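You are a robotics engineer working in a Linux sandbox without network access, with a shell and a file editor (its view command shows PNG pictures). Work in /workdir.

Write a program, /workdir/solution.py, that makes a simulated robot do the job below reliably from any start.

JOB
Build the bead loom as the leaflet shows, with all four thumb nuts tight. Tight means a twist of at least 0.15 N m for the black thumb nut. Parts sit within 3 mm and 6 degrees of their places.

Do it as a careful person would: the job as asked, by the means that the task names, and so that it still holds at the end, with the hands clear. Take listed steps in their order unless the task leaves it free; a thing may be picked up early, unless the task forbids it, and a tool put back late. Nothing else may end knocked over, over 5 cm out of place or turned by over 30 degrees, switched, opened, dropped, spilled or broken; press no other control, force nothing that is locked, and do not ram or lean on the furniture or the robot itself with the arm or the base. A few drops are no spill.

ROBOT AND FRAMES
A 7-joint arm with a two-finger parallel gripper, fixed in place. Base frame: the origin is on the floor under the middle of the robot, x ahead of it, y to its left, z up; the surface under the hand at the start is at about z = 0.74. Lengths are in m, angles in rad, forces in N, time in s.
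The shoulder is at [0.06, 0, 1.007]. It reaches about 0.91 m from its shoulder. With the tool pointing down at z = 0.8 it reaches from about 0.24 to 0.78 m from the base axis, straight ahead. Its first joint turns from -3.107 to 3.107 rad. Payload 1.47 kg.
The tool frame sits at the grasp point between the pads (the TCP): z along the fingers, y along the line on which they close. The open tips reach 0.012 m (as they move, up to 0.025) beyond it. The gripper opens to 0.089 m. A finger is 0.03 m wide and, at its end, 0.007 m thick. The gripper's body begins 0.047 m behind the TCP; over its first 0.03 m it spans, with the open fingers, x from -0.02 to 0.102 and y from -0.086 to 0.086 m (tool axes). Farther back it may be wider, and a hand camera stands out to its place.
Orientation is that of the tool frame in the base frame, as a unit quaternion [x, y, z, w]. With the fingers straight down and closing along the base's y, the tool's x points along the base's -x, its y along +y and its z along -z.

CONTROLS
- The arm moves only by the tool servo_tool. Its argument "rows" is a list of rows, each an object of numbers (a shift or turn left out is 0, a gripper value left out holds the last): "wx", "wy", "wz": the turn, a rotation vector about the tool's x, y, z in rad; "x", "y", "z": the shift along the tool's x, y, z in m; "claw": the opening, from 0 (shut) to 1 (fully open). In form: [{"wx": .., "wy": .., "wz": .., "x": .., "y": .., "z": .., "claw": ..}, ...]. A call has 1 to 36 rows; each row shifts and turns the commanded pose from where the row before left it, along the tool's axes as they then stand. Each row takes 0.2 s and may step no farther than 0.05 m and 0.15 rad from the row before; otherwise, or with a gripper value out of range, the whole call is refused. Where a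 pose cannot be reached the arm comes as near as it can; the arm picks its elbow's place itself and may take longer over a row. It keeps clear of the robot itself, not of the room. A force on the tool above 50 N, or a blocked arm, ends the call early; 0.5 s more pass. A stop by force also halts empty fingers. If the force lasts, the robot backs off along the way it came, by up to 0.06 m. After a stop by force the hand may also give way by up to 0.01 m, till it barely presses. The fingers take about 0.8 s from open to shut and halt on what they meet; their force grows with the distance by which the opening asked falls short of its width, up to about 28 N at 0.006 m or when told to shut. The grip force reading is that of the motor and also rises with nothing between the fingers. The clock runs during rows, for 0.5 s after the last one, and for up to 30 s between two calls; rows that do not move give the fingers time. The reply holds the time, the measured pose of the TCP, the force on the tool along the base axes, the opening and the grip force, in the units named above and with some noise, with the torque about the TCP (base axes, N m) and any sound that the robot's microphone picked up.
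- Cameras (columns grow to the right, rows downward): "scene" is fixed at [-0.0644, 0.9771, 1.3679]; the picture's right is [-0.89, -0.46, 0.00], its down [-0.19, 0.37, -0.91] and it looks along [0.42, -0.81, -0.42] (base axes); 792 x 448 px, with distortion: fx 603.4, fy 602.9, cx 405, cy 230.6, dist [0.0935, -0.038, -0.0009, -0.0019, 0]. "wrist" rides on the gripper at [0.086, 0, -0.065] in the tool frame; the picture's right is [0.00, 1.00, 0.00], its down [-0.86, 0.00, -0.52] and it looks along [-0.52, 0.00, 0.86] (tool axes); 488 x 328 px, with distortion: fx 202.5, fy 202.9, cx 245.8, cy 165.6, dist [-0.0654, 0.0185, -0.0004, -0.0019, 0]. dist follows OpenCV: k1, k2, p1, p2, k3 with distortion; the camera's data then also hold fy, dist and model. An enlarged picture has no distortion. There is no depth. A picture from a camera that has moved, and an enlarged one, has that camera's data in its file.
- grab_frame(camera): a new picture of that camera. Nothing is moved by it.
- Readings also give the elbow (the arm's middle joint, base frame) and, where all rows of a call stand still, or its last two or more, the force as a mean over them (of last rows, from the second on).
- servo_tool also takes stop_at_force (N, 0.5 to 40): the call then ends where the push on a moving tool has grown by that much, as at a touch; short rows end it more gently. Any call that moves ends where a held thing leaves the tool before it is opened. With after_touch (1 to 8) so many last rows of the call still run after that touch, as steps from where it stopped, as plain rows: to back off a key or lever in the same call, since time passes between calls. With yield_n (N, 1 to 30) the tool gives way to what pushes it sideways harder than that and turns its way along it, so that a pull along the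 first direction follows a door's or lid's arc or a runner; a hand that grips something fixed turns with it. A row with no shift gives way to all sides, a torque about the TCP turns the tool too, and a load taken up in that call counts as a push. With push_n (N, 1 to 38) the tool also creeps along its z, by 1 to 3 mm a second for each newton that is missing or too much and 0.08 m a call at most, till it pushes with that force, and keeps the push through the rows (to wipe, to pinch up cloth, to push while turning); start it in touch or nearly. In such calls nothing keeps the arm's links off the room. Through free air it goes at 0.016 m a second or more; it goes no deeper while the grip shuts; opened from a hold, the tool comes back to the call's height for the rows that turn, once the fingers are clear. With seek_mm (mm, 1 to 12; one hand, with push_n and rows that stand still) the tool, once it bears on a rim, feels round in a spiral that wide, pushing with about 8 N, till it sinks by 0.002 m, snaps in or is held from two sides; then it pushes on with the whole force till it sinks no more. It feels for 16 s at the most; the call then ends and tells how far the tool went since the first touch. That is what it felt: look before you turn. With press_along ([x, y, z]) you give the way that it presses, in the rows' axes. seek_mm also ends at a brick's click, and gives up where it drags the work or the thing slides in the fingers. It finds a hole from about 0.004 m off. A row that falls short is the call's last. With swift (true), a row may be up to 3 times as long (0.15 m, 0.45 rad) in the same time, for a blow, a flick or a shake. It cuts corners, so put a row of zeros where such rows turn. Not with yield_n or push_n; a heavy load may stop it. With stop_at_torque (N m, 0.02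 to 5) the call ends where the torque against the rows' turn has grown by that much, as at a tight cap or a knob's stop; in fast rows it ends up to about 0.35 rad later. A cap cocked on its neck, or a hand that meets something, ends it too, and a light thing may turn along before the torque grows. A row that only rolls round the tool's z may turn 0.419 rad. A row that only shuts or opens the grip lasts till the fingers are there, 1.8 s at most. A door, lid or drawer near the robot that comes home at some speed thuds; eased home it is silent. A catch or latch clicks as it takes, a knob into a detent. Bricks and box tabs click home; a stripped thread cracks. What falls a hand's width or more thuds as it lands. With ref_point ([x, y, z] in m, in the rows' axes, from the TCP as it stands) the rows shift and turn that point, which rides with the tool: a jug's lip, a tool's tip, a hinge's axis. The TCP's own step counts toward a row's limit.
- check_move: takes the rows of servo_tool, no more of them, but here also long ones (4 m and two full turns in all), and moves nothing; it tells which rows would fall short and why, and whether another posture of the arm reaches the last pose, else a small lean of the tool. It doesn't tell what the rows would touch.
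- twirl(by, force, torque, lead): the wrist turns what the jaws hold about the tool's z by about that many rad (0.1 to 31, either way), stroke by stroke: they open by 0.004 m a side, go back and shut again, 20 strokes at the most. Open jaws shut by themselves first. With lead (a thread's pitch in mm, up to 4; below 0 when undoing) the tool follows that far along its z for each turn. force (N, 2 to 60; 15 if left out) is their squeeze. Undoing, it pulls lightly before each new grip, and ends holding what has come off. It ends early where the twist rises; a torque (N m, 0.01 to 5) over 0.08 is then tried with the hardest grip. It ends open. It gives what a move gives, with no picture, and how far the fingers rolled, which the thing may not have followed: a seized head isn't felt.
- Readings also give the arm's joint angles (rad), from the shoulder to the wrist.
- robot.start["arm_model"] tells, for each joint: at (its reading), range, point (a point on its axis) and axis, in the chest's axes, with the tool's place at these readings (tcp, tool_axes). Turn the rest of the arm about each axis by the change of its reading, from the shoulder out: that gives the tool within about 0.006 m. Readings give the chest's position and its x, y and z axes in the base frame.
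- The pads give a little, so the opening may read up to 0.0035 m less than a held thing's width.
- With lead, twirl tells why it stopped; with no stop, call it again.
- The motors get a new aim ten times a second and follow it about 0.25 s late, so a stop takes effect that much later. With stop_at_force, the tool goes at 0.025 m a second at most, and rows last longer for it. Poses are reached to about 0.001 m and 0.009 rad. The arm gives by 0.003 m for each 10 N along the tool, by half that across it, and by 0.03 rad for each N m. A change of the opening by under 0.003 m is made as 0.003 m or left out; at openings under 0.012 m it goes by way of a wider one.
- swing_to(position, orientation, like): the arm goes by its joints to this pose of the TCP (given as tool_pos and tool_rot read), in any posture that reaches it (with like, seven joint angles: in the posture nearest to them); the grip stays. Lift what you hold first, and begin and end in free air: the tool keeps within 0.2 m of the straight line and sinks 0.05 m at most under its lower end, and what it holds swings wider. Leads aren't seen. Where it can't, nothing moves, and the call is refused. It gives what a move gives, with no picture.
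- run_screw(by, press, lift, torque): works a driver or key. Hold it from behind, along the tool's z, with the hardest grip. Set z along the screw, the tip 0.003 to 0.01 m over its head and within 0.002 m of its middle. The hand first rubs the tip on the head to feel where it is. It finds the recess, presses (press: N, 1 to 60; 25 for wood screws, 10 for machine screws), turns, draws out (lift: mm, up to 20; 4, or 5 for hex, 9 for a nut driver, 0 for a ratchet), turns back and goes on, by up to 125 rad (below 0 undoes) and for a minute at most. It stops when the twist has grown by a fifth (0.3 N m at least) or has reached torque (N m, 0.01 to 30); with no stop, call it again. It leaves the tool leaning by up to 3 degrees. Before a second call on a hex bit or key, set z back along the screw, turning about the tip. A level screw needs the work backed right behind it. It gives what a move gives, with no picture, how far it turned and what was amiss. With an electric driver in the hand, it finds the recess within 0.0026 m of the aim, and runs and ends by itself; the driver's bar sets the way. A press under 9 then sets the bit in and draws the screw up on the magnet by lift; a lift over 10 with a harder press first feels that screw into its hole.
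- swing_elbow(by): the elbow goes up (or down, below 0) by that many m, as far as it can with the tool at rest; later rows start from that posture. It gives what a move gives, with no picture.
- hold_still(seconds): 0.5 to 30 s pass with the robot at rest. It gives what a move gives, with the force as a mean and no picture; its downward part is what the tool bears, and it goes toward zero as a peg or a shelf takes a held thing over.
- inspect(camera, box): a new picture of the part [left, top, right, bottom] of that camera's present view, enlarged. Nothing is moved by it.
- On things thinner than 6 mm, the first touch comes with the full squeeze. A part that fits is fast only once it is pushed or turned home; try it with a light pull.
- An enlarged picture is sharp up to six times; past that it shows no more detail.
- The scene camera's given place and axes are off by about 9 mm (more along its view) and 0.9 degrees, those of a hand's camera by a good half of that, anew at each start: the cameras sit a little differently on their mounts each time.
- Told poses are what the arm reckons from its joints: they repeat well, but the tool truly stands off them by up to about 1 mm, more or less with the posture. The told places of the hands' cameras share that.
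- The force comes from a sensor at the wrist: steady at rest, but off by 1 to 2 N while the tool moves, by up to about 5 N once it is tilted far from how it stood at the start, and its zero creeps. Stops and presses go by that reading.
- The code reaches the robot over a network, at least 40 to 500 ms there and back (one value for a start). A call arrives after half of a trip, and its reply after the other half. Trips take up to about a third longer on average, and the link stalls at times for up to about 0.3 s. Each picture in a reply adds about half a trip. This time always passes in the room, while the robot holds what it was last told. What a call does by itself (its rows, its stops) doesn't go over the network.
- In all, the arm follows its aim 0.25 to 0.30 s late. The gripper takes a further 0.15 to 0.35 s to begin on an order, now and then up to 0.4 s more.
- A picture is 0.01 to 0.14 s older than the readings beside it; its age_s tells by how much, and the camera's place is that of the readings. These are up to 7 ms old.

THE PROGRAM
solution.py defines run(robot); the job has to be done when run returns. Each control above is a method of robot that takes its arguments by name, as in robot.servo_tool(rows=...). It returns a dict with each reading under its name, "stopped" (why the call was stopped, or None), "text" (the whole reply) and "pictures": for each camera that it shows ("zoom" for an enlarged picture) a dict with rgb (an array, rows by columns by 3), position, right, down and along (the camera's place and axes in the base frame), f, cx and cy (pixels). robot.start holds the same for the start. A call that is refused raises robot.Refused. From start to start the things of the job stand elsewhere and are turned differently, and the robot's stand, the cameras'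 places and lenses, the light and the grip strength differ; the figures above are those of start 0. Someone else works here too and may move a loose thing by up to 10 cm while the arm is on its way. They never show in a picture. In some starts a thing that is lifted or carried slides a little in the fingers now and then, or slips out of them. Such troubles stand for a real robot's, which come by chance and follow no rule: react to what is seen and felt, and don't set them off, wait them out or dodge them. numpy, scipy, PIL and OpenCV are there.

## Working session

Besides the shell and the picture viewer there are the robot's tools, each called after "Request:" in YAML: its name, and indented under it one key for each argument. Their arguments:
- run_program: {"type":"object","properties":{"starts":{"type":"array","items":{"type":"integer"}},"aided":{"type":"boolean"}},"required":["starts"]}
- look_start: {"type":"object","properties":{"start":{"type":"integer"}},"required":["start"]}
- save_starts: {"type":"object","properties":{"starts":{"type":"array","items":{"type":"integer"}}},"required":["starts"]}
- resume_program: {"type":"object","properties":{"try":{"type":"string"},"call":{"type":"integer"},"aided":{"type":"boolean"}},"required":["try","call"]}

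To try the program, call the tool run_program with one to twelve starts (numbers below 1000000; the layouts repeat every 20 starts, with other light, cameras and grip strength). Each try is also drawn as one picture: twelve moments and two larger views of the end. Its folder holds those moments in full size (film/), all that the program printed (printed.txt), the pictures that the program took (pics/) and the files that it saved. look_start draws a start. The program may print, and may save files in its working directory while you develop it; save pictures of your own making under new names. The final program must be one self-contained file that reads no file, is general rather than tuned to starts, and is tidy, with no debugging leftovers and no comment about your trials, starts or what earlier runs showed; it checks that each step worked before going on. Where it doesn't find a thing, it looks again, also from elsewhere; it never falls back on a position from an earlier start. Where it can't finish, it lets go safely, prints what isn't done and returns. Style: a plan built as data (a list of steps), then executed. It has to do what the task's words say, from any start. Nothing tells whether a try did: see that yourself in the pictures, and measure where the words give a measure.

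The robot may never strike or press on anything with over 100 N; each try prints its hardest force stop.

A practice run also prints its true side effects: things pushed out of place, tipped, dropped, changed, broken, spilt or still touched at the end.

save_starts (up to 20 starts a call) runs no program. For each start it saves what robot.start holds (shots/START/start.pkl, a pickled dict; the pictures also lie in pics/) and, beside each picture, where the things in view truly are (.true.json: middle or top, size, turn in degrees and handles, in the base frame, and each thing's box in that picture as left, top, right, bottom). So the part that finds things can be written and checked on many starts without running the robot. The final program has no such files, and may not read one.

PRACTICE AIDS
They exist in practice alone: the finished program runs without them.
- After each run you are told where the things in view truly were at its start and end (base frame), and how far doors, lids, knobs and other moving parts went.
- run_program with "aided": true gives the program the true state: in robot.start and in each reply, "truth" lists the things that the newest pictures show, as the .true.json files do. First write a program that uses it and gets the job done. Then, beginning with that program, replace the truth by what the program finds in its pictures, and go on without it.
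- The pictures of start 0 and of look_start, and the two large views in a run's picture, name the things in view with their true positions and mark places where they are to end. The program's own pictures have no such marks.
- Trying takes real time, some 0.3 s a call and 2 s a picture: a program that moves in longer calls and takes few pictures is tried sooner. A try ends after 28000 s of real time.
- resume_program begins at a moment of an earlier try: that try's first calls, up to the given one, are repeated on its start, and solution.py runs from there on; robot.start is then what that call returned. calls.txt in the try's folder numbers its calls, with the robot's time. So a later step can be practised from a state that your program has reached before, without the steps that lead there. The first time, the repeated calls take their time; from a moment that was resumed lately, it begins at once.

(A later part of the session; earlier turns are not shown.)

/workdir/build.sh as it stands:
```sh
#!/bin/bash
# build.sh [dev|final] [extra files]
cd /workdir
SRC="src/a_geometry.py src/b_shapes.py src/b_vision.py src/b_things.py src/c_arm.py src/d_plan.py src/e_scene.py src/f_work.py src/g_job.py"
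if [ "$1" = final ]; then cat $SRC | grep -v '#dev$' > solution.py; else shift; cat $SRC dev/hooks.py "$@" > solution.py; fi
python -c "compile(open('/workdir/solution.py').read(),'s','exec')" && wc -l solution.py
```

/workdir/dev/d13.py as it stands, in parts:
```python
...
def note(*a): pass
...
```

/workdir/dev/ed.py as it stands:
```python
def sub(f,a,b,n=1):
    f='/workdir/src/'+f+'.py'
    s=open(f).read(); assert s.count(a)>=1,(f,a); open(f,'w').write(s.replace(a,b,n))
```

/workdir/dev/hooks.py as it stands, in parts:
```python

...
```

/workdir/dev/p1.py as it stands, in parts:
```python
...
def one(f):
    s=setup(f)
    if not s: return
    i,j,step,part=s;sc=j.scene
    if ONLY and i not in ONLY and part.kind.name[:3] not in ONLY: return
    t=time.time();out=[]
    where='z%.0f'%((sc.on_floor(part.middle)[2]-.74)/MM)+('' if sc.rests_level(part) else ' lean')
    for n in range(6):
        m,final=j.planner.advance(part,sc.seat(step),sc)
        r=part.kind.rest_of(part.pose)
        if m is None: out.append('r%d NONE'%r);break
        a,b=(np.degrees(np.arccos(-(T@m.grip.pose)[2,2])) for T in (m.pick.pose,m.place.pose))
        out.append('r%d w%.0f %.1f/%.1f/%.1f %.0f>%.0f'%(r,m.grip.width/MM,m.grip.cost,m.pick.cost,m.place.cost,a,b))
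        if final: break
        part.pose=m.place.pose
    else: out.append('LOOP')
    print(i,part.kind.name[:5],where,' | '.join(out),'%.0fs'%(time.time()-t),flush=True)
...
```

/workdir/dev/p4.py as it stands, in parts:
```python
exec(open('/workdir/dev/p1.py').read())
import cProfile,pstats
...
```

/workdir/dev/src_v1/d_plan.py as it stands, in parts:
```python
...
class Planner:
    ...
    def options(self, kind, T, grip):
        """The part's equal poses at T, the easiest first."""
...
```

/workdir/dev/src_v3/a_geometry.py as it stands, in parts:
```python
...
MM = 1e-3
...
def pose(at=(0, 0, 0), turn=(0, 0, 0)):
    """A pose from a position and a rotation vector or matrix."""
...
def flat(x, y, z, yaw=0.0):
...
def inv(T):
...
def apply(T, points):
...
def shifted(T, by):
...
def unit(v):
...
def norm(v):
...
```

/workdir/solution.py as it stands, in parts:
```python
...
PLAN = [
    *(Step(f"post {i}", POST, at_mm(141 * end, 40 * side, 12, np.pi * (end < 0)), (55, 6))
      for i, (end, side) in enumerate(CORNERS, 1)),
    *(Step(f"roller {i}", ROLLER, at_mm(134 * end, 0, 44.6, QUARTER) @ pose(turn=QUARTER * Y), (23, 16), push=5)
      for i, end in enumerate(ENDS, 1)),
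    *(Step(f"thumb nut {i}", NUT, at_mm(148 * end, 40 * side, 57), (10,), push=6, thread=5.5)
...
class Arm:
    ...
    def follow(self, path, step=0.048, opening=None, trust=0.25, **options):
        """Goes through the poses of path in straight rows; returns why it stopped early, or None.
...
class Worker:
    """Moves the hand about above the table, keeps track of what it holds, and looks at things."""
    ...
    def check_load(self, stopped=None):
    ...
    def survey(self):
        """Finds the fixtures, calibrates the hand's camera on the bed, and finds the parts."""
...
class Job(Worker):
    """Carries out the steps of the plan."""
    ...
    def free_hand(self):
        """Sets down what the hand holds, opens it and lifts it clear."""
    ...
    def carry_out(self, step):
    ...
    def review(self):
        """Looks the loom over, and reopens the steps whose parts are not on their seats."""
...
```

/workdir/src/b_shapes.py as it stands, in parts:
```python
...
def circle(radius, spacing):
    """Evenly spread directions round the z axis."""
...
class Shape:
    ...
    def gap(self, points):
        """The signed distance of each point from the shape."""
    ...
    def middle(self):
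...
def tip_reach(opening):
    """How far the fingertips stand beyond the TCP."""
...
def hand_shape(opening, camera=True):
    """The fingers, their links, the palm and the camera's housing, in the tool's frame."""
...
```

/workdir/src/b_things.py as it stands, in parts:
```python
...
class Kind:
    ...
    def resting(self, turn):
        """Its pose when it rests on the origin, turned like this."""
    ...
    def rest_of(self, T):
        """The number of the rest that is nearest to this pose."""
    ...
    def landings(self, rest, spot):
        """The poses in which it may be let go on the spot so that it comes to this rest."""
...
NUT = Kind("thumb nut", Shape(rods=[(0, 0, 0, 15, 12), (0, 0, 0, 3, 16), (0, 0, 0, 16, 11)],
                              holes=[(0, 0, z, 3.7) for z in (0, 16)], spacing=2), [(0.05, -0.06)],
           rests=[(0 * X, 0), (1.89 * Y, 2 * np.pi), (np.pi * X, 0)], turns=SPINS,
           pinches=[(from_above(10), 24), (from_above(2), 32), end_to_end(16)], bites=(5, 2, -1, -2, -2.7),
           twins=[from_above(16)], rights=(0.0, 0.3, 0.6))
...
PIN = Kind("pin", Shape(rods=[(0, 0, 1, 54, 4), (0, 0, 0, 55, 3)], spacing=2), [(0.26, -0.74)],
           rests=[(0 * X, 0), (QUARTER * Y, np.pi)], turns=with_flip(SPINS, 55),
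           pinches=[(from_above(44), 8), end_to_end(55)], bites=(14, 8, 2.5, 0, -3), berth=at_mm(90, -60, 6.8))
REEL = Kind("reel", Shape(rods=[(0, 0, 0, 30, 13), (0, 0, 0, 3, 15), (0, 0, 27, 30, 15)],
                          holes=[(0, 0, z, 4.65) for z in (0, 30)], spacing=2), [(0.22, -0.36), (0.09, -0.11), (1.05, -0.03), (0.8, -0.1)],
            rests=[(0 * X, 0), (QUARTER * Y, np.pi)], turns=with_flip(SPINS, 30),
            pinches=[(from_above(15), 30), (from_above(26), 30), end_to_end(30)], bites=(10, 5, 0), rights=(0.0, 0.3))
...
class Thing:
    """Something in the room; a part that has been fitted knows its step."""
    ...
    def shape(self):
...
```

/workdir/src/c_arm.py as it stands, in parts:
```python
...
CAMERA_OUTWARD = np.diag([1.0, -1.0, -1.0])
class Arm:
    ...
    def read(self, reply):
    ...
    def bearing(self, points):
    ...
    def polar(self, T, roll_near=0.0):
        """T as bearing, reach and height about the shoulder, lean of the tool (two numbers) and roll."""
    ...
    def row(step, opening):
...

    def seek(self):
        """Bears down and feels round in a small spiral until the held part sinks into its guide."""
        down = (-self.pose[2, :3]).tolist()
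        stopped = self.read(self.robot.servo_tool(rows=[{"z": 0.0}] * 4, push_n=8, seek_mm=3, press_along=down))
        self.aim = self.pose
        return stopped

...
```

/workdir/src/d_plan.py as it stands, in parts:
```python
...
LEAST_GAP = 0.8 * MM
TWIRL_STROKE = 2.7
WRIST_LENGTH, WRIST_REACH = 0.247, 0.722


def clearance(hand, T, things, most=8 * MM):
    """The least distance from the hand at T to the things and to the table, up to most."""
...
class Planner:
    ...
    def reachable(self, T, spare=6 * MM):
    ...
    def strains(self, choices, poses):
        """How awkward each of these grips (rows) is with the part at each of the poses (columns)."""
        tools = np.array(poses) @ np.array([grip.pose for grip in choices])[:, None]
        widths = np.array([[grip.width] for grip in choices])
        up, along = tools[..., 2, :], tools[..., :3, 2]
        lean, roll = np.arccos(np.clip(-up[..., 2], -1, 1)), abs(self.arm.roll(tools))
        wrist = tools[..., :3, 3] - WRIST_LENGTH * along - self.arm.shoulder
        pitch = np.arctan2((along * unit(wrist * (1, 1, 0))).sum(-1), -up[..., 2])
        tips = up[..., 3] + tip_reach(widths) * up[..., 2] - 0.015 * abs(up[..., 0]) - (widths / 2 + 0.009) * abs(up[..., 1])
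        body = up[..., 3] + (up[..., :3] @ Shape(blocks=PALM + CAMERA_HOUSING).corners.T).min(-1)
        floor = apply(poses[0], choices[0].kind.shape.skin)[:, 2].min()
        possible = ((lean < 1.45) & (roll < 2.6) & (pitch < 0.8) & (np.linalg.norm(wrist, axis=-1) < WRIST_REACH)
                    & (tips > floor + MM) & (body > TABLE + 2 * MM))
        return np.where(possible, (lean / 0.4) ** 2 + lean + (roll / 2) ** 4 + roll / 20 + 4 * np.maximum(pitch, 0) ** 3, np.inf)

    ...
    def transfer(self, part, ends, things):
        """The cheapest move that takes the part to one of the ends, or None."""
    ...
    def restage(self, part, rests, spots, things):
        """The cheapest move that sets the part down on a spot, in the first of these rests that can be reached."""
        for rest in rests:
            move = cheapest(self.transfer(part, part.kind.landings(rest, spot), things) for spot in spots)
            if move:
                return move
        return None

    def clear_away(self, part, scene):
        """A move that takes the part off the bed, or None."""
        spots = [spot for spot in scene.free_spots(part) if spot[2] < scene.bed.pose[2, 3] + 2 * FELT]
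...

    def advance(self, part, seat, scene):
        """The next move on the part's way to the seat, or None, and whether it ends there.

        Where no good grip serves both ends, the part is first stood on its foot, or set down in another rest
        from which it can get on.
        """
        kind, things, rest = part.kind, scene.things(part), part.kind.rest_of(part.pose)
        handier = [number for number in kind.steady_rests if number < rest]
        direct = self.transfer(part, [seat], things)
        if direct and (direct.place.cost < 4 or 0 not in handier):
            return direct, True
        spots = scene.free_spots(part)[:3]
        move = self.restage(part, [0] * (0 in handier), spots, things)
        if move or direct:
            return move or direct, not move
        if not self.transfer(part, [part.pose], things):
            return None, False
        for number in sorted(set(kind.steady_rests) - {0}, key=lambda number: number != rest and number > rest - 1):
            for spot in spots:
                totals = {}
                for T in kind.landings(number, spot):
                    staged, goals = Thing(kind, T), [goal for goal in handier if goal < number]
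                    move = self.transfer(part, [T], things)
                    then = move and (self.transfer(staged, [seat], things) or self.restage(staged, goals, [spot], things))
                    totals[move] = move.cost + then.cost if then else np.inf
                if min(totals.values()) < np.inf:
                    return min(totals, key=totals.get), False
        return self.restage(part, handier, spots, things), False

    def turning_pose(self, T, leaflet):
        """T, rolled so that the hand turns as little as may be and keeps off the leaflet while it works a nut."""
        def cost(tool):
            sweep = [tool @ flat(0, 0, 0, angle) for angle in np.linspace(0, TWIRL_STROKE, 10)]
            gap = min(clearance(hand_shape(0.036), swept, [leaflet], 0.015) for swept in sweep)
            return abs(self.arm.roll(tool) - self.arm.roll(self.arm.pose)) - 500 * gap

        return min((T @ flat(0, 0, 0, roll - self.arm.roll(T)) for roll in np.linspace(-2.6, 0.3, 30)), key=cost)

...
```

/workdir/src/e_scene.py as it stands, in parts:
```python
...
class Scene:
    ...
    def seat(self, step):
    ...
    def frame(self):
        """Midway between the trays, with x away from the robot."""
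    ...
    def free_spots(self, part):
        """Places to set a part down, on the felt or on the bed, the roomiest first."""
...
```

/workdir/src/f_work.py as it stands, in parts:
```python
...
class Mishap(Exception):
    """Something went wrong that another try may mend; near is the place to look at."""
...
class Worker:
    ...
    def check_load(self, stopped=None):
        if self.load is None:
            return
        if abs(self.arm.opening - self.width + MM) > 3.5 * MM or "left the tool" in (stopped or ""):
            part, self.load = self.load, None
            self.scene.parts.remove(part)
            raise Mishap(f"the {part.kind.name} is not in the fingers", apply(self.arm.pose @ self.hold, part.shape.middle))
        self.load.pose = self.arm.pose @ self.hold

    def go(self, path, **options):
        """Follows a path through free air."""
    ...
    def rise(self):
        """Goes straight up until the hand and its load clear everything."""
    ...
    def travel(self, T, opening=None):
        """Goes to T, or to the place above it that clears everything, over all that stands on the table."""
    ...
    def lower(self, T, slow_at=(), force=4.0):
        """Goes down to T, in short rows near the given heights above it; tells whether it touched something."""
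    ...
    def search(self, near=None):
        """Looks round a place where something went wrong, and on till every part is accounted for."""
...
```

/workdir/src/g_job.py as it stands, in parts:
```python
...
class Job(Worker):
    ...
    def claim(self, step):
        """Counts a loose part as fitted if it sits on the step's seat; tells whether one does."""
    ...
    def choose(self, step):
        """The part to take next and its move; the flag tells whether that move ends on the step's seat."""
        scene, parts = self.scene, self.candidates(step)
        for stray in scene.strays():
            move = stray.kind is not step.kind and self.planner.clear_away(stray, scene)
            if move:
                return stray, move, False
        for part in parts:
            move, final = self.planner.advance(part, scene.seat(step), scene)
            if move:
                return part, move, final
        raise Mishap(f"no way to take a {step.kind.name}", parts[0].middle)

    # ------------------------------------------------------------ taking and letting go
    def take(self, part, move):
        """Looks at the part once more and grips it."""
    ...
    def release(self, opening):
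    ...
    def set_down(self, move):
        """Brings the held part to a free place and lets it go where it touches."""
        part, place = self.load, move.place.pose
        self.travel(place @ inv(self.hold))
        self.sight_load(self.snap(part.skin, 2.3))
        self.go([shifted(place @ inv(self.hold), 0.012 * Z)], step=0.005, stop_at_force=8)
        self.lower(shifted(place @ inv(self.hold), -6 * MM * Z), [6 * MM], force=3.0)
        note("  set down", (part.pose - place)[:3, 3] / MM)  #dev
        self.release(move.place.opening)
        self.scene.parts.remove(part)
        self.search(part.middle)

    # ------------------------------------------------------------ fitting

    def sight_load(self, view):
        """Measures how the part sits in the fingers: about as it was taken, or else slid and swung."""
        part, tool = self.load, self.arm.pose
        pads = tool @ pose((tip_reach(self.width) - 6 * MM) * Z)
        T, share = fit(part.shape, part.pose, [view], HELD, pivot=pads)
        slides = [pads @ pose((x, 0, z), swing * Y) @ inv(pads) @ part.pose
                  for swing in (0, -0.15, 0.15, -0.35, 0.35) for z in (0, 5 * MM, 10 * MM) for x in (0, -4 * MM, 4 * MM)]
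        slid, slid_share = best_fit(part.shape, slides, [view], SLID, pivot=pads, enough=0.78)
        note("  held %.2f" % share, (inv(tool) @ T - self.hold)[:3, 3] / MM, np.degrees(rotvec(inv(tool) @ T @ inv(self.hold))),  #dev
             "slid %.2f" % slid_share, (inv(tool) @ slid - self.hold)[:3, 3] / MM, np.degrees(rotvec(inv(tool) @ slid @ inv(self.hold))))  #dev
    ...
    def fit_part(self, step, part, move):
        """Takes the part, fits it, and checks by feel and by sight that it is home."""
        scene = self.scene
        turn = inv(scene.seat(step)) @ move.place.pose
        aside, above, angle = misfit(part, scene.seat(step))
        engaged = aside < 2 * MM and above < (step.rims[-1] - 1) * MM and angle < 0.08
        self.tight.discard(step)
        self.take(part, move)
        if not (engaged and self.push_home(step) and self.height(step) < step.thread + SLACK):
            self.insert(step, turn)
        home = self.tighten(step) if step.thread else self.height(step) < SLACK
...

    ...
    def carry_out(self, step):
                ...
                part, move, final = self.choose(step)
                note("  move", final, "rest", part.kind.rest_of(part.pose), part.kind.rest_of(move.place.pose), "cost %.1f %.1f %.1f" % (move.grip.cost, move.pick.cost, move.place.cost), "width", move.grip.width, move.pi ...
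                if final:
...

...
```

```bash
cd /workdir && export OMP_NUM_THREADS=1 OPENBLAS_NUM_THREADS=1; python - <<'E'
exec(open('/workdir/dev/ed.py').read())
s=open('/workdir/src/d_plan.py').read()
a=s.index('    def advance(');b=s.index('    def turning_pose(')
s=s[:a]+'''    def detour(self, part, rests, spots, seat, things):
        """The move to one of these rests that makes the cheapest pair with a move on to the seat or a handier rest."""
        kind = part.kind
        for rest, spot in itertools.product(rests, spots):
            goals = [goal for goal in kind.steady_rests if goal < min(rest, kind.rest_of(part.pose))]
            totals = {}
            for T in kind.landings(rest, spot):
                staged, move = Thing(kind, T), self.transfer(part, [T], things)
                onward = move and (self.restage(staged, goals, [spot], things) or self.transfer(staged, [seat], things))
                if onward:
                    totals[move] = move.cost + onward.cost
            if totals:
                return min(totals, key=totals.get)
        return None

    def advance(self, part, seat, scene):
        """The next move on the part's way to the seat, or None, and whether it ends there.

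        Where no good grip serves both ends, the part is first stood on its foot, or else set down in another rest.
        """
        kind, things, rest = part.kind, scene.things(part), part.kind.rest_of(part.pose)
        handier = [number for number in kind.steady_rests if number < rest]
        direct = self.transfer(part, [seat], things)
        if direct and (direct.place.cost < 4 or 0 not in handier):
            return direct, True
        spots = scene.free_spots(part)[:3]
        upright = self.restage(part, [0] if 0 in handier else [], spots, things)
        if upright or direct:
            return upright or direct, not upright
        if not self.transfer(part, [part.pose], things):
            return None, False
        between = [number for number in handier if number > 0]
        others = [number for number in kind.steady_rests if number >= rest]
        return (self.detour(part, between, spots, seat, things) or self.restage(part, between, spots, things)
                or self.detour(part, others, spots, seat, things)), False

    def tug(self, part, things):
        """The poses of the shut hand at both ends of a drag that takes the part to where it can be gripped, or None."""
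        skin, hand = part.skin, hand_shape(0.0)
        over = skin[np.linalg.norm((skin - part.middle)[:, :2], axis=1) < 6 * MM]
        top = np.r_[part.middle[:2], over[:, 2].max(initial=part.middle[2])]

        def hindrance(shift):
            sunk = sum(np.mean(thing.shape.gap(apply(inv(thing.pose), skin + shift * share)) < -MM)
                       for thing in things for share in (0.3, 0.6, 1.0))
            move = self.transfer(Thing(part.kind, shifted(part.pose, shift)), [shifted(part.pose, shift)], things)
            return 200 * sunk + (move.cost if move else 30)

        for shift in sorted(TUG * circle(1, 0.5), key=hindrance):
            tools = [flat(*top + shift / 4, self.arm.bearing(top)) @ pose(turn=-lean * Y) @ flat(0, 0, 0, roll)
                     @ pose(turn=CAMERA_OUTWARD) @ pose(-tip_reach(0.0) * Z)
                     for lean in (0, 0.25) for roll in np.linspace(-2.6, 2.6, 21)]
            for T in sorted(tools, key=lambda T: 4 * T[2, 2] - abs(unit(shift) @ T[:3, 0])):
                if all(clearance(hand, end, things) > LEAST_GAP and self.reachable(end) for end in (T, shifted(T, shift))):
                    return T, shifted(T, shift)
        return None

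'''+s[b:]
open('/workdir/src/d_plan.py','w').write(s)
sub('d_plan','TWIRL_STROKE = 2.7\n','TWIRL_STROKE = 2.7\nTUG = 0.02\n')
sub('d_plan','roll < 2.6','roll < 2.95')
sub('c_arm','''    def seek(self):''','''    def drag(self, shift):
        """Bears down lightly on what is under the fingertips and draws it along."""
        step = self.row(pose(self.pose[:3, :3].T @ shift / 8), None)
        self.read(self.robot.servo_tool(rows=[{"z": 0.0}] * 5 + [step] * 8, push_n=5, press_along=(-self.pose[2, :3]).tolist()))
        self.aim = self.pose

    def seek(self):''')
sub('g_job','''        """The part to take next and its move; the flag tells whether that move ends on the step's seat."""''','''        """The part to take next, its move or None, and whether that move ends on the step's seat."""''')
sub('g_job','''        raise Mishap(f"no way to take a {step.kind.name}", parts[0].middle)
''','''        return parts[0], None, False
''')
sub('g_job','''        self.release(move.place.opening)
        self.scene.parts.remove(part)
        self.search(part.middle)
''','''        self.release(move.place.opening)
        self.find_anew(part)

    def dislodge(self, part):
        """Draws a part that cannot be gripped a little way into the open."""
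        ends = self.planner.tug(part, self.scene.things(part))
        note("  tug", ends and (ends[1] - ends[0])[:3, 3], ends and self.arm.polar(ends[0]))  #dev
        if ends:
            self.travel(ends[0], 0.0)
            self.go([shifted(ends[0], 0.02 * Z)], step=0.005, trust=1.0, stop_at_force=4)
            self.lower(shifted(ends[0], -2 * MM * Z), [2 * MM], force=3.0)
            self.arm.drag((ends[1] - ends[0])[:3, 3])
            self.rise()
        self.find_anew(part)
''')
sub('g_job','''                note("  move", final, "rest"''','''                if move: note("  move", final, "rest"''')
sub('g_job','''                self.take(part, move)
                self.set_down(move)
''','''                if move:
                    self.take(part, move)
                    self.set_down(move)
                else:
                    self.dislodge(part)
''')
sub('g_job','''            scene.parts.remove(part)
            self.search(part.middle)
            self.claim(part.step)''','''            self.find_anew(part)
            self.claim(part.step)''')
s=open('/workdir/src/f_work.py').read()
s+='''
    def find_anew(self, part):
        self.scene.parts.remove(part)
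        self.search(part.middle)
'''
open('/workdir/src/f_work.py','w').write(s)
s=open('/workdir/dev/p1.py').read()
s=s.replace("""        if m is None: out.append('r%d NONE'%r);break
""","""        if m is None:
            e=j.planner.tug(part,sc.things(part))
            if not e: out.append('r%d NONE'%r);break
            sh=(e[1]-e[0])[:3,3];out.append('tug %s %s'%(np.round(sc.frame()[:3,:3].T@sh/MM),np.round(j.arm.polar(e[0])[3:],1)));part.pose=shifted(part.pose,sh*(.5 if part.kind is PIN else 1));continue
""").replace("        part.pose=m.place.pose\n","        part.pose=m.place.pose if part.kind.rest_of(m.place.pose) or part.kind not in (NUT,REEL) else pose(m.place.pose[:3,3])@part.kind.resting(0*X)\n")
open('/workdir/dev/p1.py','w').write(s)
E
time timeout 570 python dev/p1.py com pin | sort -k2,2 -k1,1 | grep -v ' r0 '
```

```text
60.10 comb z0 lean r2 w58 2.3/3.4/14.4 8>80 | r1 w8 1.0/10.7/4.7 50>40 7s
61.10 comb z-0 lean r2 w58 2.2/2.6/13.8 10>80 | r1 w8 0.5/6.7/5.8 40>50 2s
61.11 comb z-1 lean tug [18.  9.  0.] [ 0.  -0.   2.3] | tug [20. -1.  0.] [ 0. -0.  0.] | r2 w58 2.2/4.3/16.7 16>80 | r1 w8 0.7/7.9/5.7 40>50 15s
62.11 comb z18 r2 w58 2.2/4.9/14.6 10>80 | r1 w8 0.5/0.0/0.1 0>0 | r1 w8 0.7/5.9/3.8 50>40 7s
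63.10 comb z5 r2 w58 2.2/2.5/13.9 10>80 | r1 w8 0.5/0.0/0.3 0>0 | r1 w8 1.1/10.9/1.1 70>20 14s
65.11 comb z5 lean r2 w58 1.9/2.0/10.8 22>70 | r1 w58 0.7/0.1/0.0 0>0 | r1 w8 0.8/10.7/1.1 70>20 10s
66.10 comb z5 lean tug [-20.  -4.   0.] [ 0.  -0.  -0.8] | r2 w58 2.2/1.8/14.6 11>80 | r1 w8 0.5/5.6/7.3 50>40 9s
66.11 comb z18 r2 w58 1.5/1.9/1.4 0>0 | r2 w58 2.2/2.5/14.6 10>80 | r1 w8 0.5/5.6/4.0 50>40 6s
68.11 comb z0 r2 w58 2.2/6.9/13.7 10>80 | r1 w8 0.5/3.8/5.7 40>50 2s
69.10 comb z-0 lean tug [20. -1.  0.] [-0.  -0.2 -0.5] | tug [12. 16.  0.] [-0.  -0.2 -1.3] | tug [ 3. 20.  0.] [-0.  -0.2  1.6] | tug [ 3. 20.  0.] [-0.  -0.2  1.6] | tug [ 3. 20.  0.] [-0.  -0.2  1.6] | tug [ 3. 20.  0.] [-0.  -0.2  1.6] | LOOP 6s
70.10 comb z16 lean r2 w58 1.8/1.7/10.8 18>70 | r1 w8 0.8/6.4/8.1 50>40 12s
60.13 pin z0 r1 w55 3.0/4.4/0.5 0>0 | r1 w8 3.5/4.6/5.8 40>50 24s
61.13 pin z17 r1 w8 3.0/8.1/3.8 50>40 0s
62.12 pin z0 r1 w8 2.9/0.2/0.6 0>0 | r1 w8 3.0/7.3/3.8 50>40 4s
64.13 pin z-0 r1 w55 3.0/5.3/0.4 0>0 | r1 w8 3.0/7.2/3.7 50>40 22s
65.12 pin z0 r1 w8 3.0/7.2/4.0 50>40 0s
65.13 pin z0 tug [-20.  -4.   0.] [ 0.  -0.   2.6] | r1 w8 2.9/2.7/0.5 0>0 | r1 w8 2.7/4.1/8.8 30>60 31s
66.12 pin z17 r1 w8 2.7/3.8/8.0 30>60 0s
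67.13 pin z-0 r1 w8 2.7/4.4/8.0 30>60 0s
68.12 pin z5 lean r1 w8 3.0/5.4/3.9 43>40 0s
68.13 pin z0 lean r1 w8 2.0/2.0/8.1 27>60 0s
70.12 pin z-0 lean r1 w8 2.0/2.3/10.6 11>70 0s
70.13 pin z4 lean r1 w8 2.3/1.9/8.0 24>60 0s
real	1m29.614s
user	2m52.364s
sys	0m0.421s
```

```bash
cd /workdir && export OMP_NUM_THREADS=1 OPENBLAS_NUM_THREADS=1; python - <<'E'
exec(open('/workdir/dev/ed.py').read())
sub('d_plan','''            return 200 * sunk + (move.cost if move else 30)
''','''            return 200 * sunk + (move.cost if move else 30) + 100 * norm(top + shift - self.arm.shoulder)
''')
E
cat > dev/x_slips.py <<'E'
# practice harness: opens the hand on the way, as a slip would, and skips three nuts
_P = {"post": 0.3, "roller": 0.4, "thumb nut": 1.0, "comb": 0.6, "pin": 0.6, "reel": 0.5}
_NUTS = 1
_go = Worker.go
def _go2(self, path, **options):
    if self.load and options.get("step") == 0.024 and getattr(self, "_slip", False):
        self._slip = False
        cut = int(np.clip(self._rng.uniform(-0.1, 0.9), 0, 1) * len(path))
        if cut: _go(self, path[:cut], **options)
        self.arm.follow(path[cut:cut + 2] + [(path[cut:cut + 2] or [self.arm.aim])[-1]] * 3, step=0.024, opening=self.width + 5 * MM)
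        note("  DROP", cut, len(path))
        self.check_load("left the tool")
    return _go(self, path, **options)
Worker.go = _go2
def _build(self):
    self._rng = rng = np.random.default_rng(int(self.robot.start["pictures"]["scene"]["rgb"].sum()) % 100000)
    self.survey()
    nuts = rng.permutation(PLAN[6:10])[:_NUTS]
    for step in PLAN:
        if step.kind is NUT and step not in nuts: continue
        self._slip = rng.random() < _P[step.kind.name]
        try: self.carry_out(step)
        except Unfinished as e:
            note("UNFINISHED", e); print("UNFINISHED", e)
            if "not found" in str(e): return
            with contextlib.suppress(Mishap): self.free_hand()
    note("== review", self.arm.reply["time_s"])
    self.review()
Job.build = _build
TRIES = 8
E
cat >> dev/hooks.py <<'E'
import pickle as _pickle
def _state(s): return dict(mount=s.mount, cast=s.cast, bed=s.bed.pose, leaflet=s.leaflet.pose, trays=[t.pose for t in s.trays],
                           parts=[(p.kind.name, p.pose, p.step.name if p.step else None) for p in s.parts])
_choose = Job.choose
def _choose2(self, step):
    _pickle.dump(dict(state=_state(self.scene), step=step.name), open("s%05d.pkl" % self.arm.reply["time_s"], "wb"))
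    return _choose(self, step)
Job.choose = _choose2
_note = note
def note(*a): _note("%03d" % len(_IMS) if not str(a[0]).startswith("==") else a[0], *(a if not str(a[0]).startswith("==") else a[1:]))
E
./build.sh dev dev/x_slips.py && python -m pyflakes solution.py 2>&1 | head; grep -n "CERTAIN\|detect(" solution.py
```

```text
1983 solution.py
python3.13: No module named pyflakes
```

```bash
cd /workdir && cat > dev/lint.py <<'E'
import ast,builtins,sys,numpy as np,cv2,itertools,contextlib,collections
src=open('/workdir/solution.py').read();t=ast.parse(src)
defs=collections.Counter();names=set(dir(builtins));attrs=set();used=collections.Counter()
for n in ast.walk(t):
    if isinstance(n,(ast.FunctionDef,ast.ClassDef)): names.add(n.name);attrs.add(n.name);defs[n.name]+=1
    if isinstance(n,ast.Name):
        if isinstance(n.ctx,ast.Store): names.add(n.id);attrs.add(n.id)
        else: used[n.id]+=1
    if isinstance(n,ast.arg): names.add(n.arg)
    if isinstance(n,ast.alias): names.add(n.asname or n.name)
    if isinstance(n,ast.ExceptHandler) and n.name: names.add(n.name)
    if isinstance(n,ast.Attribute):
        if isinstance(n.ctx,ast.Store): attrs.add(n.attr)
        else: used[n.attr]+=1
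from scipy.spatial.transform import Rotation
for o in (np,cv2,itertools,contextlib,np.zeros(1),[],{},set(),'',np.linalg,np.random,np.random.default_rng(),Rotation): attrs|=set(dir(o))
for n in ast.walk(t):
    if isinstance(n,ast.Name) and n.id not in names: print('name?',n.id,n.lineno)
    if isinstance(n,ast.Attribute) and n.attr not in attrs: print('attr?',n.attr,n.lineno)
top=[x.id for n in t.body if isinstance(n,ast.Assign) for y in n.targets for x in ast.walk(y) if isinstance(x,ast.Name)]
print('unused',[d for d in list(defs)+top if not used[d] and not d.startswith('_')])
print('long',[i+1 for i,l in enumerate(src.split('\n')) if len(l)>120 and not l.endswith('#dev')])
E
python dev/lint.py; cat > dev/x_smoke.py <<'E'
_P.update(post=1.0, comb=0.0)
_steps = [PLAN[0], PLAN[10]]
def _build(self):
    self._rng = np.random.default_rng(int(self.robot.start["pictures"]["scene"]["rgb"].sum()) % 100000)
    self.survey()
    for step in (PLAN[10], PLAN[11]): self.carry_out(step)
    self._slip = True
    self.carry_out(PLAN[0])
    self.review()
Job.build = _build
E
./build.sh dev dev/x_slips.py dev/x_smoke.py
```

```text
attr? inspect 1511
attr? Refused 1918
attr? servo_tool 771
attr? servo_tool 776
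attr? servo_tool 782
attr? twirl 788
attr? Refused 794
attr? servo_tool 755
attr? swing_to 795
attr? Refused 1920
attr? inspect 1517
unused ['yaw_of', 'run']
long [108, 267, 417, 528, 566, 593, 654, 709, 776, 861, 914, 919, 1027, 1171, 1229, 1262, 1368, 1381, 1455, 1721, 1747, 1780, 1795, 1943, 1945, 1953, 1963]
1993 solution.py
```

Request:
run_program:
  starts: [72,73,74,75,76,77]

```text
start 72: the program ran to its end; ended at 414 s after 188 calls; force stops 0; side effects: none; picture: runs/016_start72/film.png
truly, at the start (base frame, m): loom bed middle [0.497, 0.321, 0.773], turned -43.0 degrees; loom post middle [0.177, 0.552, 0.767], turned -111.0 degrees; loom post middle [0.289, 0.37, 0.762], turned 0.0 degrees; warp roller middle [0.244, 0.583, 0.755], turned -135.0 degrees; red warp comb middle [0.303, 0.621, 0.776], turned 45.0 degrees; reel pin middle [0.363, 0.561, 0.774], turned -45.0 degrees; red thread reel middle [0.278, 0.445, 0.76], turned -164.0 degrees; loom post middle [0.656, 0.198, 0.762], turned -135.0 degrees; loom post middle [0.701, -0.031, 0.767], turned -67.0 degrees; warp roller middle [0.696, 0.111, 0.755], turned -139.0 degrees; red warp comb middle [0.758, 0.144, 0.776], turned 41.0 degrees; reel pin middle [0.813, 0.08, 0.774], turned -49.0 degrees; white thread reel middle [0.738, 0.024, 0.76], turned 65.0 degrees; black thumb nut middle [0.238, 0.518, 0.753], turned 173.0 degrees; black thumb nut middle [0.202, 0.456, 0.753], turned -45.0 degrees; black thumb nut middle [0.537, 0.088, 0.748], turned -142.0 degrees
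truly, at the end (base frame, m): loom bed middle [0.497, 0.321, 0.773], turned -43.0 degrees; loom post middle [0.177, 0.552, 0.767], turned -111.0 degrees; loom post middle [0.366, 0.389, 0.774], turned 136.0 degrees; warp roller middle [0.244, 0.583, 0.755], turned -135.0 degrees; red warp comb middle [0.423, 0.389, 0.787], turned -43.0 degrees; reel pin middle [0.363, 0.561, 0.774], turned -45.0 degrees; red thread reel middle [0.278, 0.445, 0.76], turned -164.0 degrees; loom post middle [0.656, 0.198, 0.762], turned -135.0 degrees; loom post middle [0.701, -0.031, 0.767], turned -67.0 degrees; warp roller middle [0.696, 0.111, 0.755], turned -139.0 degrees; red warp comb middle [0.566, 0.256, 0.777], turned 137.0 degrees; reel pin middle [0.813, 0.08, 0.774], turned -49.0 degrees; white thread reel middle [0.738, 0.024, 0.76], turned 65.0 degrees; black thumb nut middle [0.238, 0.518, 0.753], turned 173.0 degrees; black thumb nut middle [0.202, 0.456, 0.753], turned -45.0 degrees; black thumb nut middle [0.537, 0.088, 0.748], turned -142.0 degrees
Not done: post 2, post 3, post 4, roller 1, roller 2, thumb nut 1, thumb nut 2, thumb nut 3, thumb nut 4, comb 1, pin 1, pin 2, red reel, white reel

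start 73: the program ran to its end; ended at 376 s after 145 calls; force stops 0; side effects: none; picture: runs/016_start73/film.png
truly, at the start (base frame, m): loom bed middle [0.555, 0.381, 0.773], turned -37.0 degrees; loom post middle [0.326, 0.405, 0.762], turned -64.0 degrees; loom post middle [0.275, 0.544, 0.767], turned 135.0 degrees; warp roller middle [0.275, 0.63, 0.755], turned -135.0 degrees; red warp comb middle [0.334, 0.668, 0.776], turned 45.0 degrees; reel pin middle [0.394, 0.608, 0.774], turned -45.0 degrees; red thread reel middle [0.311, 0.504, 0.76], turned 18.0 degrees; loom post middle [0.662, 0.084, 0.767], turned -175.0 degrees; loom post middle [0.693, 0.047, 0.767], turned -11.0 degrees; warp roller middle [0.722, 0.16, 0.755], turned -135.0 degrees; red warp comb middle [0.782, 0.197, 0.776], turned 45.0 degrees; reel pin middle [0.841, 0.137, 0.774], turned -45.0 degrees; white thread reel middle [0.81, 0.074, 0.76], turned 139.0 degrees; black thumb nut middle [0.184, 0.552, 0.753], turned -45.0 degrees; black thumb nut middle [0.234, 0.502, 0.753], turned -45.0 degrees; black thumb nut middle [0.548, 0.147, 0.748], turned -134.0 degrees
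truly, at the end (base frame, m): loom bed middle [0.557, 0.383, 0.773], turned -37.0 degrees; loom post middle [0.421, 0.436, 0.774], turned 144.0 degrees; loom post middle [0.275, 0.544, 0.767], turned 135.0 degrees; warp roller middle [0.275, 0.63, 0.755], turned -135.0 degrees; red warp comb middle [0.481, 0.44, 0.777], turned -37.0 degrees; reel pin middle [0.394, 0.608, 0.774], turned -45.0 degrees; red thread reel middle [0.311, 0.504, 0.76], turned 18.0 degrees; loom post middle [0.662, 0.084, 0.767], turned -175.0 degrees; loom post middle [0.693, 0.047, 0.767], turned -11.0 degrees; warp roller middle [0.722, 0.16, 0.755], turned -135.0 degrees; red warp comb middle [0.633, 0.327, 0.777], turned 143.0 degrees; reel pin middle [0.841, 0.137, 0.774], turned -45.0 degrees; white thread reel middle [0.81, 0.074, 0.76], turned 139.0 degrees; black thumb nut middle [0.184, 0.552, 0.753], turned -45.0 degrees; black thumb nut middle [0.234, 0.502, 0.753], turned -45.0 degrees; black thumb nut middle [0.548, 0.147, 0.748], turned -134.0 degrees
Not done: post 2, post 3, post 4, roller 1, roller 2, thumb nut 1, thumb nut 2, thumb nut 3, thumb nut 4, pin 1, pin 2, red reel, white reel

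start 74: the program ran to its end; ended at 464 s after 180 calls; force stops 0; side effects: none; picture: runs/016_start74/film.png
truly, at the start (base frame, m): loom bed middle [0.36, 0.332, 0.773], turned -87.0 degrees; loom post middle [0.094, 0.6, 0.767], turned 129.0 degrees; loom post middle [0.201, 0.606, 0.767], turned -42.0 degrees; warp roller middle [0.145, 0.607, 0.755], turned -131.0 degrees; red warp comb middle [0.202, 0.649, 0.776], turned 49.0 degrees; reel pin middle [0.266, 0.593, 0.774], turned -41.0 degrees; red thread reel middle [0.22, 0.54, 0.76], turned -41.0 degrees; loom post middle [0.531, 0.114, 0.767], turned -51.0 degrees; loom post middle [0.638, 0.052, 0.767], turned -135.0 degrees; warp roller middle [0.585, 0.145, 0.755], turned -141.0 degrees; red warp comb middle [0.647, 0.177, 0.776], turned 39.0 degrees; reel pin middle [0.701, 0.112, 0.774], turned -51.0 degrees; white thread reel middle [0.68, 0.077, 0.76], turned 139.0 degrees; black thumb nut middle [0.059, 0.523, 0.753], turned -41.0 degrees; black thumb nut middle [0.117, 0.546, 0.753], turned -55.0 degrees; black thumb nut middle [0.57, -0.024, 0.753], turned 35.0 degrees
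truly, at the end (base frame, m): loom bed middle [0.36, 0.331, 0.773], turned -87.0 degrees; loom post middle [0.094, 0.6, 0.767], turned 129.0 degrees; loom post middle [0.313, 0.47, 0.774], turned 93.0 degrees; warp roller middle [0.145, 0.606, 0.755], turned -132.0 degrees; red warp comb middle [0.355, 0.426, 0.777], turned -87.0 degrees; reel pin middle [0.266, 0.593, 0.774], turned -41.0 degrees; red thread reel middle [0.22, 0.54, 0.76], turned -41.0 degrees; loom post middle [0.531, 0.114, 0.767], turned -51.0 degrees; loom post middle [0.638, 0.052, 0.767], turned -135.0 degrees; warp roller middle [0.584, 0.145, 0.755], turned -141.0 degrees; red warp comb middle [0.365, 0.236, 0.777], turned 93.0 degrees; reel pin middle [0.701, 0.112, 0.774], turned -51.0 degrees; white thread reel middle [0.68, 0.077, 0.76], turned 139.0 degrees; black thumb nut middle [0.059, 0.523, 0.753], turned -41.0 degrees; black thumb nut middle [0.117, 0.546, 0.753], turned -55.0 degrees; black thumb nut middle [0.57, -0.024, 0.753], turned 35.0 degrees
Not done: post 2, post 3, post 4, roller 1, roller 2, thumb nut 1, thumb nut 2, thumb nut 3, thumb nut 4, pin 1, pin 2, red reel, white reel

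start 75: the program ran to its end; ended at 271 s after 128 calls; force stops 0; side effects: none; picture: runs/016_start75/film.png
truly, at the start (base frame, m): loom bed middle [0.461, -0.022, 0.773], turned -95.0 degrees; loom post middle [0.421, 0.331, 0.767], turned 114.0 degrees; loom post middle [0.426, 0.271, 0.767], turned 86.0 degrees; warp roller middle [0.492, 0.326, 0.755], turned 176.0 degrees; red warp comb middle [0.559, 0.306, 0.776], turned -4.0 degrees; reel pin middle [0.553, 0.221, 0.774], turned -94.0 degrees; red thread reel middle [0.51, 0.23, 0.76], turned -115.0 degrees; loom post middle [0.422, -0.281, 0.767], turned 166.0 degrees; loom post middle [0.406, -0.406, 0.767], turned -141.0 degrees; warp roller middle [0.475, -0.302, 0.755], turned -180.0 degrees; red warp comb middle [0.544, -0.317, 0.776], turned 0.0 degrees; reel pin middle [0.544, -0.402, 0.774], turned -90.0 degrees; white thread reel middle [0.346, -0.411, 0.76], turned 99.0 degrees; black thumb nut middle [0.373, 0.344, 0.753], turned -94.0 degrees; black thumb nut middle [0.368, 0.275, 0.753], turned -94.0 degrees; black thumb nut middle [0.346, -0.265, 0.753], turned -58.0 degrees
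truly, at the end (base frame, m): loom bed middle [0.462, -0.022, 0.773], turned -95.0 degrees; loom post middle [0.421, 0.331, 0.767], turned 114.0 degrees; loom post middle [0.433, 0.123, 0.774], turned 85.0 degrees; warp roller middle [0.492, 0.326, 0.755], turned 176.0 degrees; red warp comb middle [0.47, 0.073, 0.777], turned -95.0 degrees; reel pin middle [0.553, 0.221, 0.774], turned -94.0 degrees; red thread reel middle [0.51, 0.23, 0.76], turned -115.0 degrees; loom post middle [0.422, -0.281, 0.767], turned 166.0 degrees; loom post middle [0.406, -0.406, 0.767], turned -141.0 degrees; warp roller middle [0.475, -0.302, 0.755], turned -180.0 degrees; red warp comb middle [0.453, -0.116, 0.777], turned 85.0 degrees; reel pin middle [0.544, -0.402, 0.774], turned -90.0 degrees; white thread reel middle [0.346, -0.411, 0.76], turned 99.0 degrees; black thumb nut middle [0.373, 0.344, 0.753], turned -94.0 degrees; black thumb nut middle [0.368, 0.275, 0.753], turned -94.0 degrees; black thumb nut middle [0.346, -0.265, 0.753], turned -58.0 degrees
Not done: post 2, post 3, post 4, roller 1, roller 2, thumb nut 1, thumb nut 2, thumb nut 3, thumb nut 4, pin 1, pin 2, red reel, white reel

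start 76: the program ran to its end; ended at 335 s after 155 calls; force stops 0; side effects: none; picture: runs/016_start76/film.png
truly, at the start (base frame, m): loom bed middle [0.511, -0.176, 0.773], turned -99.0 degrees; loom post middle [0.37, 0.004, 0.762], turned 155.0 degrees; loom post middle [0.533, 0.029, 0.762], turned 170.0 degrees; warp roller middle [0.477, 0.202, 0.755], turned 179.0 degrees; red warp comb middle [0.546, 0.186, 0.776], turned -1.0 degrees; reel pin middle [0.545, 0.101, 0.774], turned -91.0 degrees; red thread reel middle [0.475, 0.102, 0.76], turned -91.0 degrees; loom post middle [0.418, -0.44, 0.767], turned -91.0 degrees; loom post middle [0.488, -0.565, 0.767], turned 169.0 degrees; warp roller middle [0.48, -0.451, 0.755], turned 179.0 degrees; red warp comb middle [0.548, -0.468, 0.776], turned -1.0 degrees; reel pin middle [0.546, -0.553, 0.774], turned -91.0 degrees; white thread reel middle [0.436, -0.573, 0.76], turned 125.0 degrees; black thumb nut middle [0.38, 0.211, 0.753], turned 165.0 degrees; black thumb nut middle [0.371, 0.155, 0.753], turned -81.0 degrees; black thumb nut middle [0.372, -0.492, 0.753], turned -70.0 degrees
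truly, at the end (base frame, m): loom bed middle [0.511, -0.176, 0.773], turned -99.0 degrees; loom post middle [0.37, 0.004, 0.762], turned 155.0 degrees; loom post middle [0.493, -0.031, 0.774], turned 82.0 degrees; warp roller middle [0.477, 0.202, 0.755], turned 179.0 degrees; red warp comb middle [0.526, -0.083, 0.777], turned -98.0 degrees; reel pin middle [0.545, 0.101, 0.774], turned -91.0 degrees; red thread reel middle [0.475, 0.102, 0.76], turned -91.0 degrees; loom post middle [0.418, -0.439, 0.767], turned -91.0 degrees; loom post middle [0.488, -0.565, 0.767], turned 169.0 degrees; warp roller middle [0.479, -0.451, 0.755], turned 179.0 degrees; red warp comb middle [0.497, -0.271, 0.777], turned 81.0 degrees; reel pin middle [0.545, -0.553, 0.774], turned -91.0 degrees; white thread reel middle [0.436, -0.573, 0.76], turned 125.0 degrees; black thumb nut middle [0.38, 0.211, 0.753], turned 165.0 degrees; black thumb nut middle [0.371, 0.155, 0.753], turned -81.0 degrees; black thumb nut middle [0.372, -0.492, 0.753], turned -70.0 degrees
Not done: post 2, post 3, post 4, roller 1, roller 2, thumb nut 1, thumb nut 2, thumb nut 3, thumb nut 4, pin 1, pin 2, red reel, white reel

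start 77: the program ran to its end; ended at 429 s after 192 calls; force stops 0; side effects: none; picture: runs/016_start77/film.png
truly, at the start (base frame, m): loom bed middle [0.443, -0.151, 0.773], turned 178.0 degrees; loom post middle [0.422, 0.256, 0.767], turned 16.0 degrees; loom post middle [0.412, 0.186, 0.767], turned 72.0 degrees; warp roller middle [0.489, 0.226, 0.755], turned 179.0 degrees; red warp comb middle [0.558, 0.21, 0.776], turned -1.0 degrees; reel pin middle [0.556, 0.125, 0.774], turned -91.0 degrees; red thread reel middle [0.471, 0.127, 0.76], turned -15.0 degrees; loom post middle [0.411, -0.349, 0.767], turned -49.0 degrees; loom post middle [0.331, -0.431, 0.767], turned 55.0 degrees; warp roller middle [0.47, -0.39, 0.755], turned 175.0 degrees; red warp comb middle [0.537, -0.411, 0.776], turned -5.0 degrees; reel pin middle [0.529, -0.496, 0.774], turned -95.0 degrees; white thread reel middle [0.392, -0.506, 0.76], turned 29.0 degrees; black thumb nut middle [0.367, 0.216, 0.753], turned -2.0 degrees; black thumb nut middle [0.369, 0.169, 0.753], turned -91.0 degrees; black thumb nut middle [0.47, -0.489, 0.753], turned 131.0 degrees
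truly, at the end (base frame, m): loom bed middle [0.442, -0.152, 0.773], turned 178.0 degrees; loom post middle [0.422, 0.256, 0.767], turned 16.0 degrees; loom post middle [0.412, 0.186, 0.767], turned 72.0 degrees; warp roller middle [0.489, 0.226, 0.755], turned 179.0 degrees; red warp comb middle [0.347, -0.149, 0.777], turned 178.0 degrees; reel pin middle [0.556, 0.125, 0.774], turned -91.0 degrees; red thread reel middle [0.471, 0.127, 0.76], turned -15.0 degrees; loom post middle [0.585, -0.117, 0.774], turned -2.0 degrees; loom post middle [0.331, -0.431, 0.767], turned 55.0 degrees; warp roller middle [0.47, -0.39, 0.755], turned 175.0 degrees; red warp comb middle [0.537, -0.156, 0.777], turned -2.0 degrees; reel pin middle [0.529, -0.496, 0.774], turned -95.0 degrees; white thread reel middle [0.392, -0.506, 0.76], turned 29.0 degrees; black thumb nut middle [0.367, 0.216, 0.753], turned -2.0 degrees; black thumb nut middle [0.369, 0.169, 0.753], turned -91.0 degrees; black thumb nut middle [0.47, -0.489, 0.753], turned 131.0 degrees
Not done: post 2, post 3, post 4, roller 1, roller 2, thumb nut 1, thumb nut 2, thumb nut 3, thumb nut 4, pin 1, pin 2, red reel, white reel
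```

```bash
cd /workdir; cat > dev/sum.py <<'E'
import sys,glob,re
for d in sorted(glob.glob(f'/workdir/runs/{sys.argv[1]}_*'),key=lambda d:int(d.split('start')[1])):
    if len(sys.argv)>2 and d.split('start')[1] not in sys.argv[2:]: continue
    L=open(d+'/log.txt').read().split('\n');step='';last=None
    print('####',d.split('/')[-1],open(d+'/printed.txt').read().strip()[-250:].replace('\n',' | ').replace('thumb nut ','nut'))
    out=[]
    for l in L:
        if l.startswith('=='): step=l[3:]
        l=l.replace('stopped in row','row').replace('; the commanded pose is now the measured one','').replace('thumb nut','nut')
        if 'seek' in l: t='seek'+l.split()[2]
        elif 'MISHAP' in l: t='#'+l[:3]+' '+re.sub(r'\[.*','',l.split('MISHAP')[1]).strip().replace('the ','')[:60]
        elif 'move' in l and 'rest' in l and ' rest 0 0' not in l: t='%s>%s'%(l.split()[4],'seat' if 'True' in l else l.split()[5])
        elif 'suspect' in l: t='s%s'%l.split()[-1][:4]
        elif re.search('STOP',l) and 'left the tool' not in l: t=l[4:90]
        elif re.search('gone|regrip|no viewp|DROP|claim|tug|tangled|doubts|UNFIN',l): t=' '.join(l.split()[1:3 if 'gone' in l or 'doubts' in l else 2])
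        elif 'END' in l: t=l[4:14]
        else: continue
        if step!=last: out.append('\n   '+step+':');last=step
        out.append(t+',')
    print(' '.join(out)[1:])
E
python dev/sum.py 016; grep -h -A3 "way in" runs/016*/log.txt | grep -E "way in|bear" | cut -c1-110 | head -70
```

```text
#### 016_start72 Not done: post 2, post 3, post 4, roller 1, roller 2, nut1, nut2, nut3, nut4, comb 1, pin 1, pin 2, red reel, white reel
   comb 1 51.0: seek15.9, 
   post 1 181.5: DROP, #022 post is not in fingers, s0.64, 2>2, s0.57, 2>0, s0.55, seek-0.3, review doubts, s0.45, END 414.1 ,
#### 016_start73 Not done: post 2, post 3, post 4, roller 1, roller 2, nut1, nut2, nut3, nut4, pin 1, pin 2, red reel, white reel
   post 1 171.6: DROP, #020 post is not in fingers, s0.64, review doubts, s0.32, claim, review doubts, s0.34, claim, END 374.6 ,
#### 016_start74 Not done: post 2, post 3, post 4, roller 1, roller 2, nut1, nut2, nut3, nut4, pin 1, pin 2, red reel, white reel
   comb 2 124.9: #016 comb is not in fingers, s0.57, 
   post 1 220.9: DROP, #027 post is not in fingers, s0.59, 3>2, s0.50, 2>seat, seek0.3, review doubts, s0.31, claim, END 463.8 ,
#### 016_start75 Not done: post 2, post 3, post 4, roller 1, roller 2, nut1, nut2, nut3, nut4, pin 1, pin 2, red reel, white reel
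   post 1 145.1: DROP, #020 post is not in fingers, s0.68, review doubts, s0.36, claim, END 270.9 ,
#### 016_start76 Not done: post 2, post 3, post 4, roller 1, roller 2, nut1, nut2, nut3, nut4, pin 1, pin 2, red reel, white reel
   comb 2 115.2: #018 comb may not be seated, s0.38, 
   post 1 205.9: DROP, #029 post is not in fingers, s0.56, review doubts, s0.36, claim, END 334.5 ,
#### 016_start77 Not done: post 2, post 3, post 4, roller 1, roller 2, nut1, nut2, nut3, nut4, pin 1, pin 2, red reel, white reel
   comb 2 103.1: seek0.7, 
   post 1 156.1: #020 post is not in fingers, s0.60, DROP, #027 post is not in fingers, s0.58, 3>1, s0.04, s0.5, 1>0, s0.48, END 428.9 ,
014   way in 17.1 stopped in row 14: the force on the tool changed by as much as was asked; the commanded pose
014   bear 4.0 17.1 [0.0, -0.5, 0.6] True
014   bear 10 17.1 [-0.3, -0.5, 0.6] True
016   way in 10.2 None [3.1, 2.8, 9.7]
016   bear 4.0 2.2 [0.5, -0.5, -0.7] True
016   bear 10 1.9 [-0.5, -1.4, 1.1] True
020   way in 4.0 None [0.0, -1.0, -0.6]
020   bear 4.0 0.7 [0.0, -0.6, -0.8] True
045   way in 60.2 None [-0.1, -0.5, -0.2]
045   bear 4.0 5.0 [0.2, -0.8, 0.4] True
045   bear 8.0 4.8 [-0.1, -0.8, 0.7] True
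045   seek -0.3 stopped in row 4: it sank and bears again, or is held from two sides; the commanded pose is no
014   way in 4.5 None [-0.5, -1.4, 1.1]
014   bear 4.0 0.2 [0.2, -0.1, 0.5] True
018   way in 5.6 None [-0.6, -2.2, 2.4]
018   bear 4.0 2.0 [0.6, -0.8, 1.0] True
018   bear 10 1.9 [0.3, -0.9, 0.6] True
029   way in 60.4 None [0.5, -0.2, -0.1]
029   bear 4.0 4.7 [0.4, -0.1, 0.4] True
029   bear 8.0 -0.2 [0.2, -0.6, 1.2] True
014   way in 4.6 None [-0.8, 0.2, -0.7]
014   bear 4.0 -0.2 [-0.2, 0.0, 0.2] True
025   way in 4.8 None [-2.5, 0.5, 1.0]
025   bear 4.0 1.5 [-0.7, -0.2, 0.7] True
025   bear 10 1.3 [-0.9, -0.7, 1.6] True
043   way in 60.1 None [1.1, 0.3, 0.7]
043   bear 4.0 5.3 [0.9, -0.5, 0.9] True
043   bear 8.0 4.7 [0.8, -0.7, 0.2] True
043   seek 0.3 stopped in row 4: it sank and bears again, or is held from two sides; the commanded pose is now
014   way in 3.7 None [-1.1, 0.0, 0.1]
014   bear 4.0 -0.2 [-0.9, 0.0, 0.5] True
018   way in 4.1 None [0.8, -0.6, 0.5]
018   bear 4.0 0.1 [0.3, -0.6, 0.3] True
029   way in 59.9 None [-0.1, 0.2, -0.1]
029   bear 4.0 4.9 [-0.1, -0.3, 0.2] True
029   bear 8.0 -0.3 [0.0, 0.0, 1.1] True
014   way in 5.2 None [0.5, 1.2, 0.7]
014   bear 4.0 0.4 [0.4, 1.1, 0.6] True
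018   way in 7.2 None [0.2, 2.2, 5.4]
018   bear 4.0 3.5 [0.1, 0.8, -0.2] True
018   bear 10 3.5 [0.5, 0.3, 0.3] True
027   way in 4.4 None [0.0, 0.4, -0.3]
027   bear 4.0 0.5 [0.0, 0.4, 0.1] True
038   way in 59.9 None [0.0, 0.0, -0.2]
038   bear 4.0 -0.5 [0.0, -0.3, 0.5] True
014   way in 3.1 None [-0.5, -0.3, -0.2]
014   bear 4.0 -3.1 [-0.8, -0.2, 0.6] True
018   way in 5.7 None [-0.9, 3.3, 5.1]
018   bear 4.0 5.6 [0.8, 1.2, -0.4] True
018   bear 10 5.2 [-0.2, 0.7, 0.6] True
018   seek 0.7 stopped in row 4: it sank and bears again, or is held from two sides; the commanded pose is now
053   way in 60.2 None [0.0, -0.1, -0.2]
053   bear 4.0 14.1 [0.2, -0.2, -0.3] True
053   bear 8.0 -0.8 [-0.5, 0.1, 0.3] True
```

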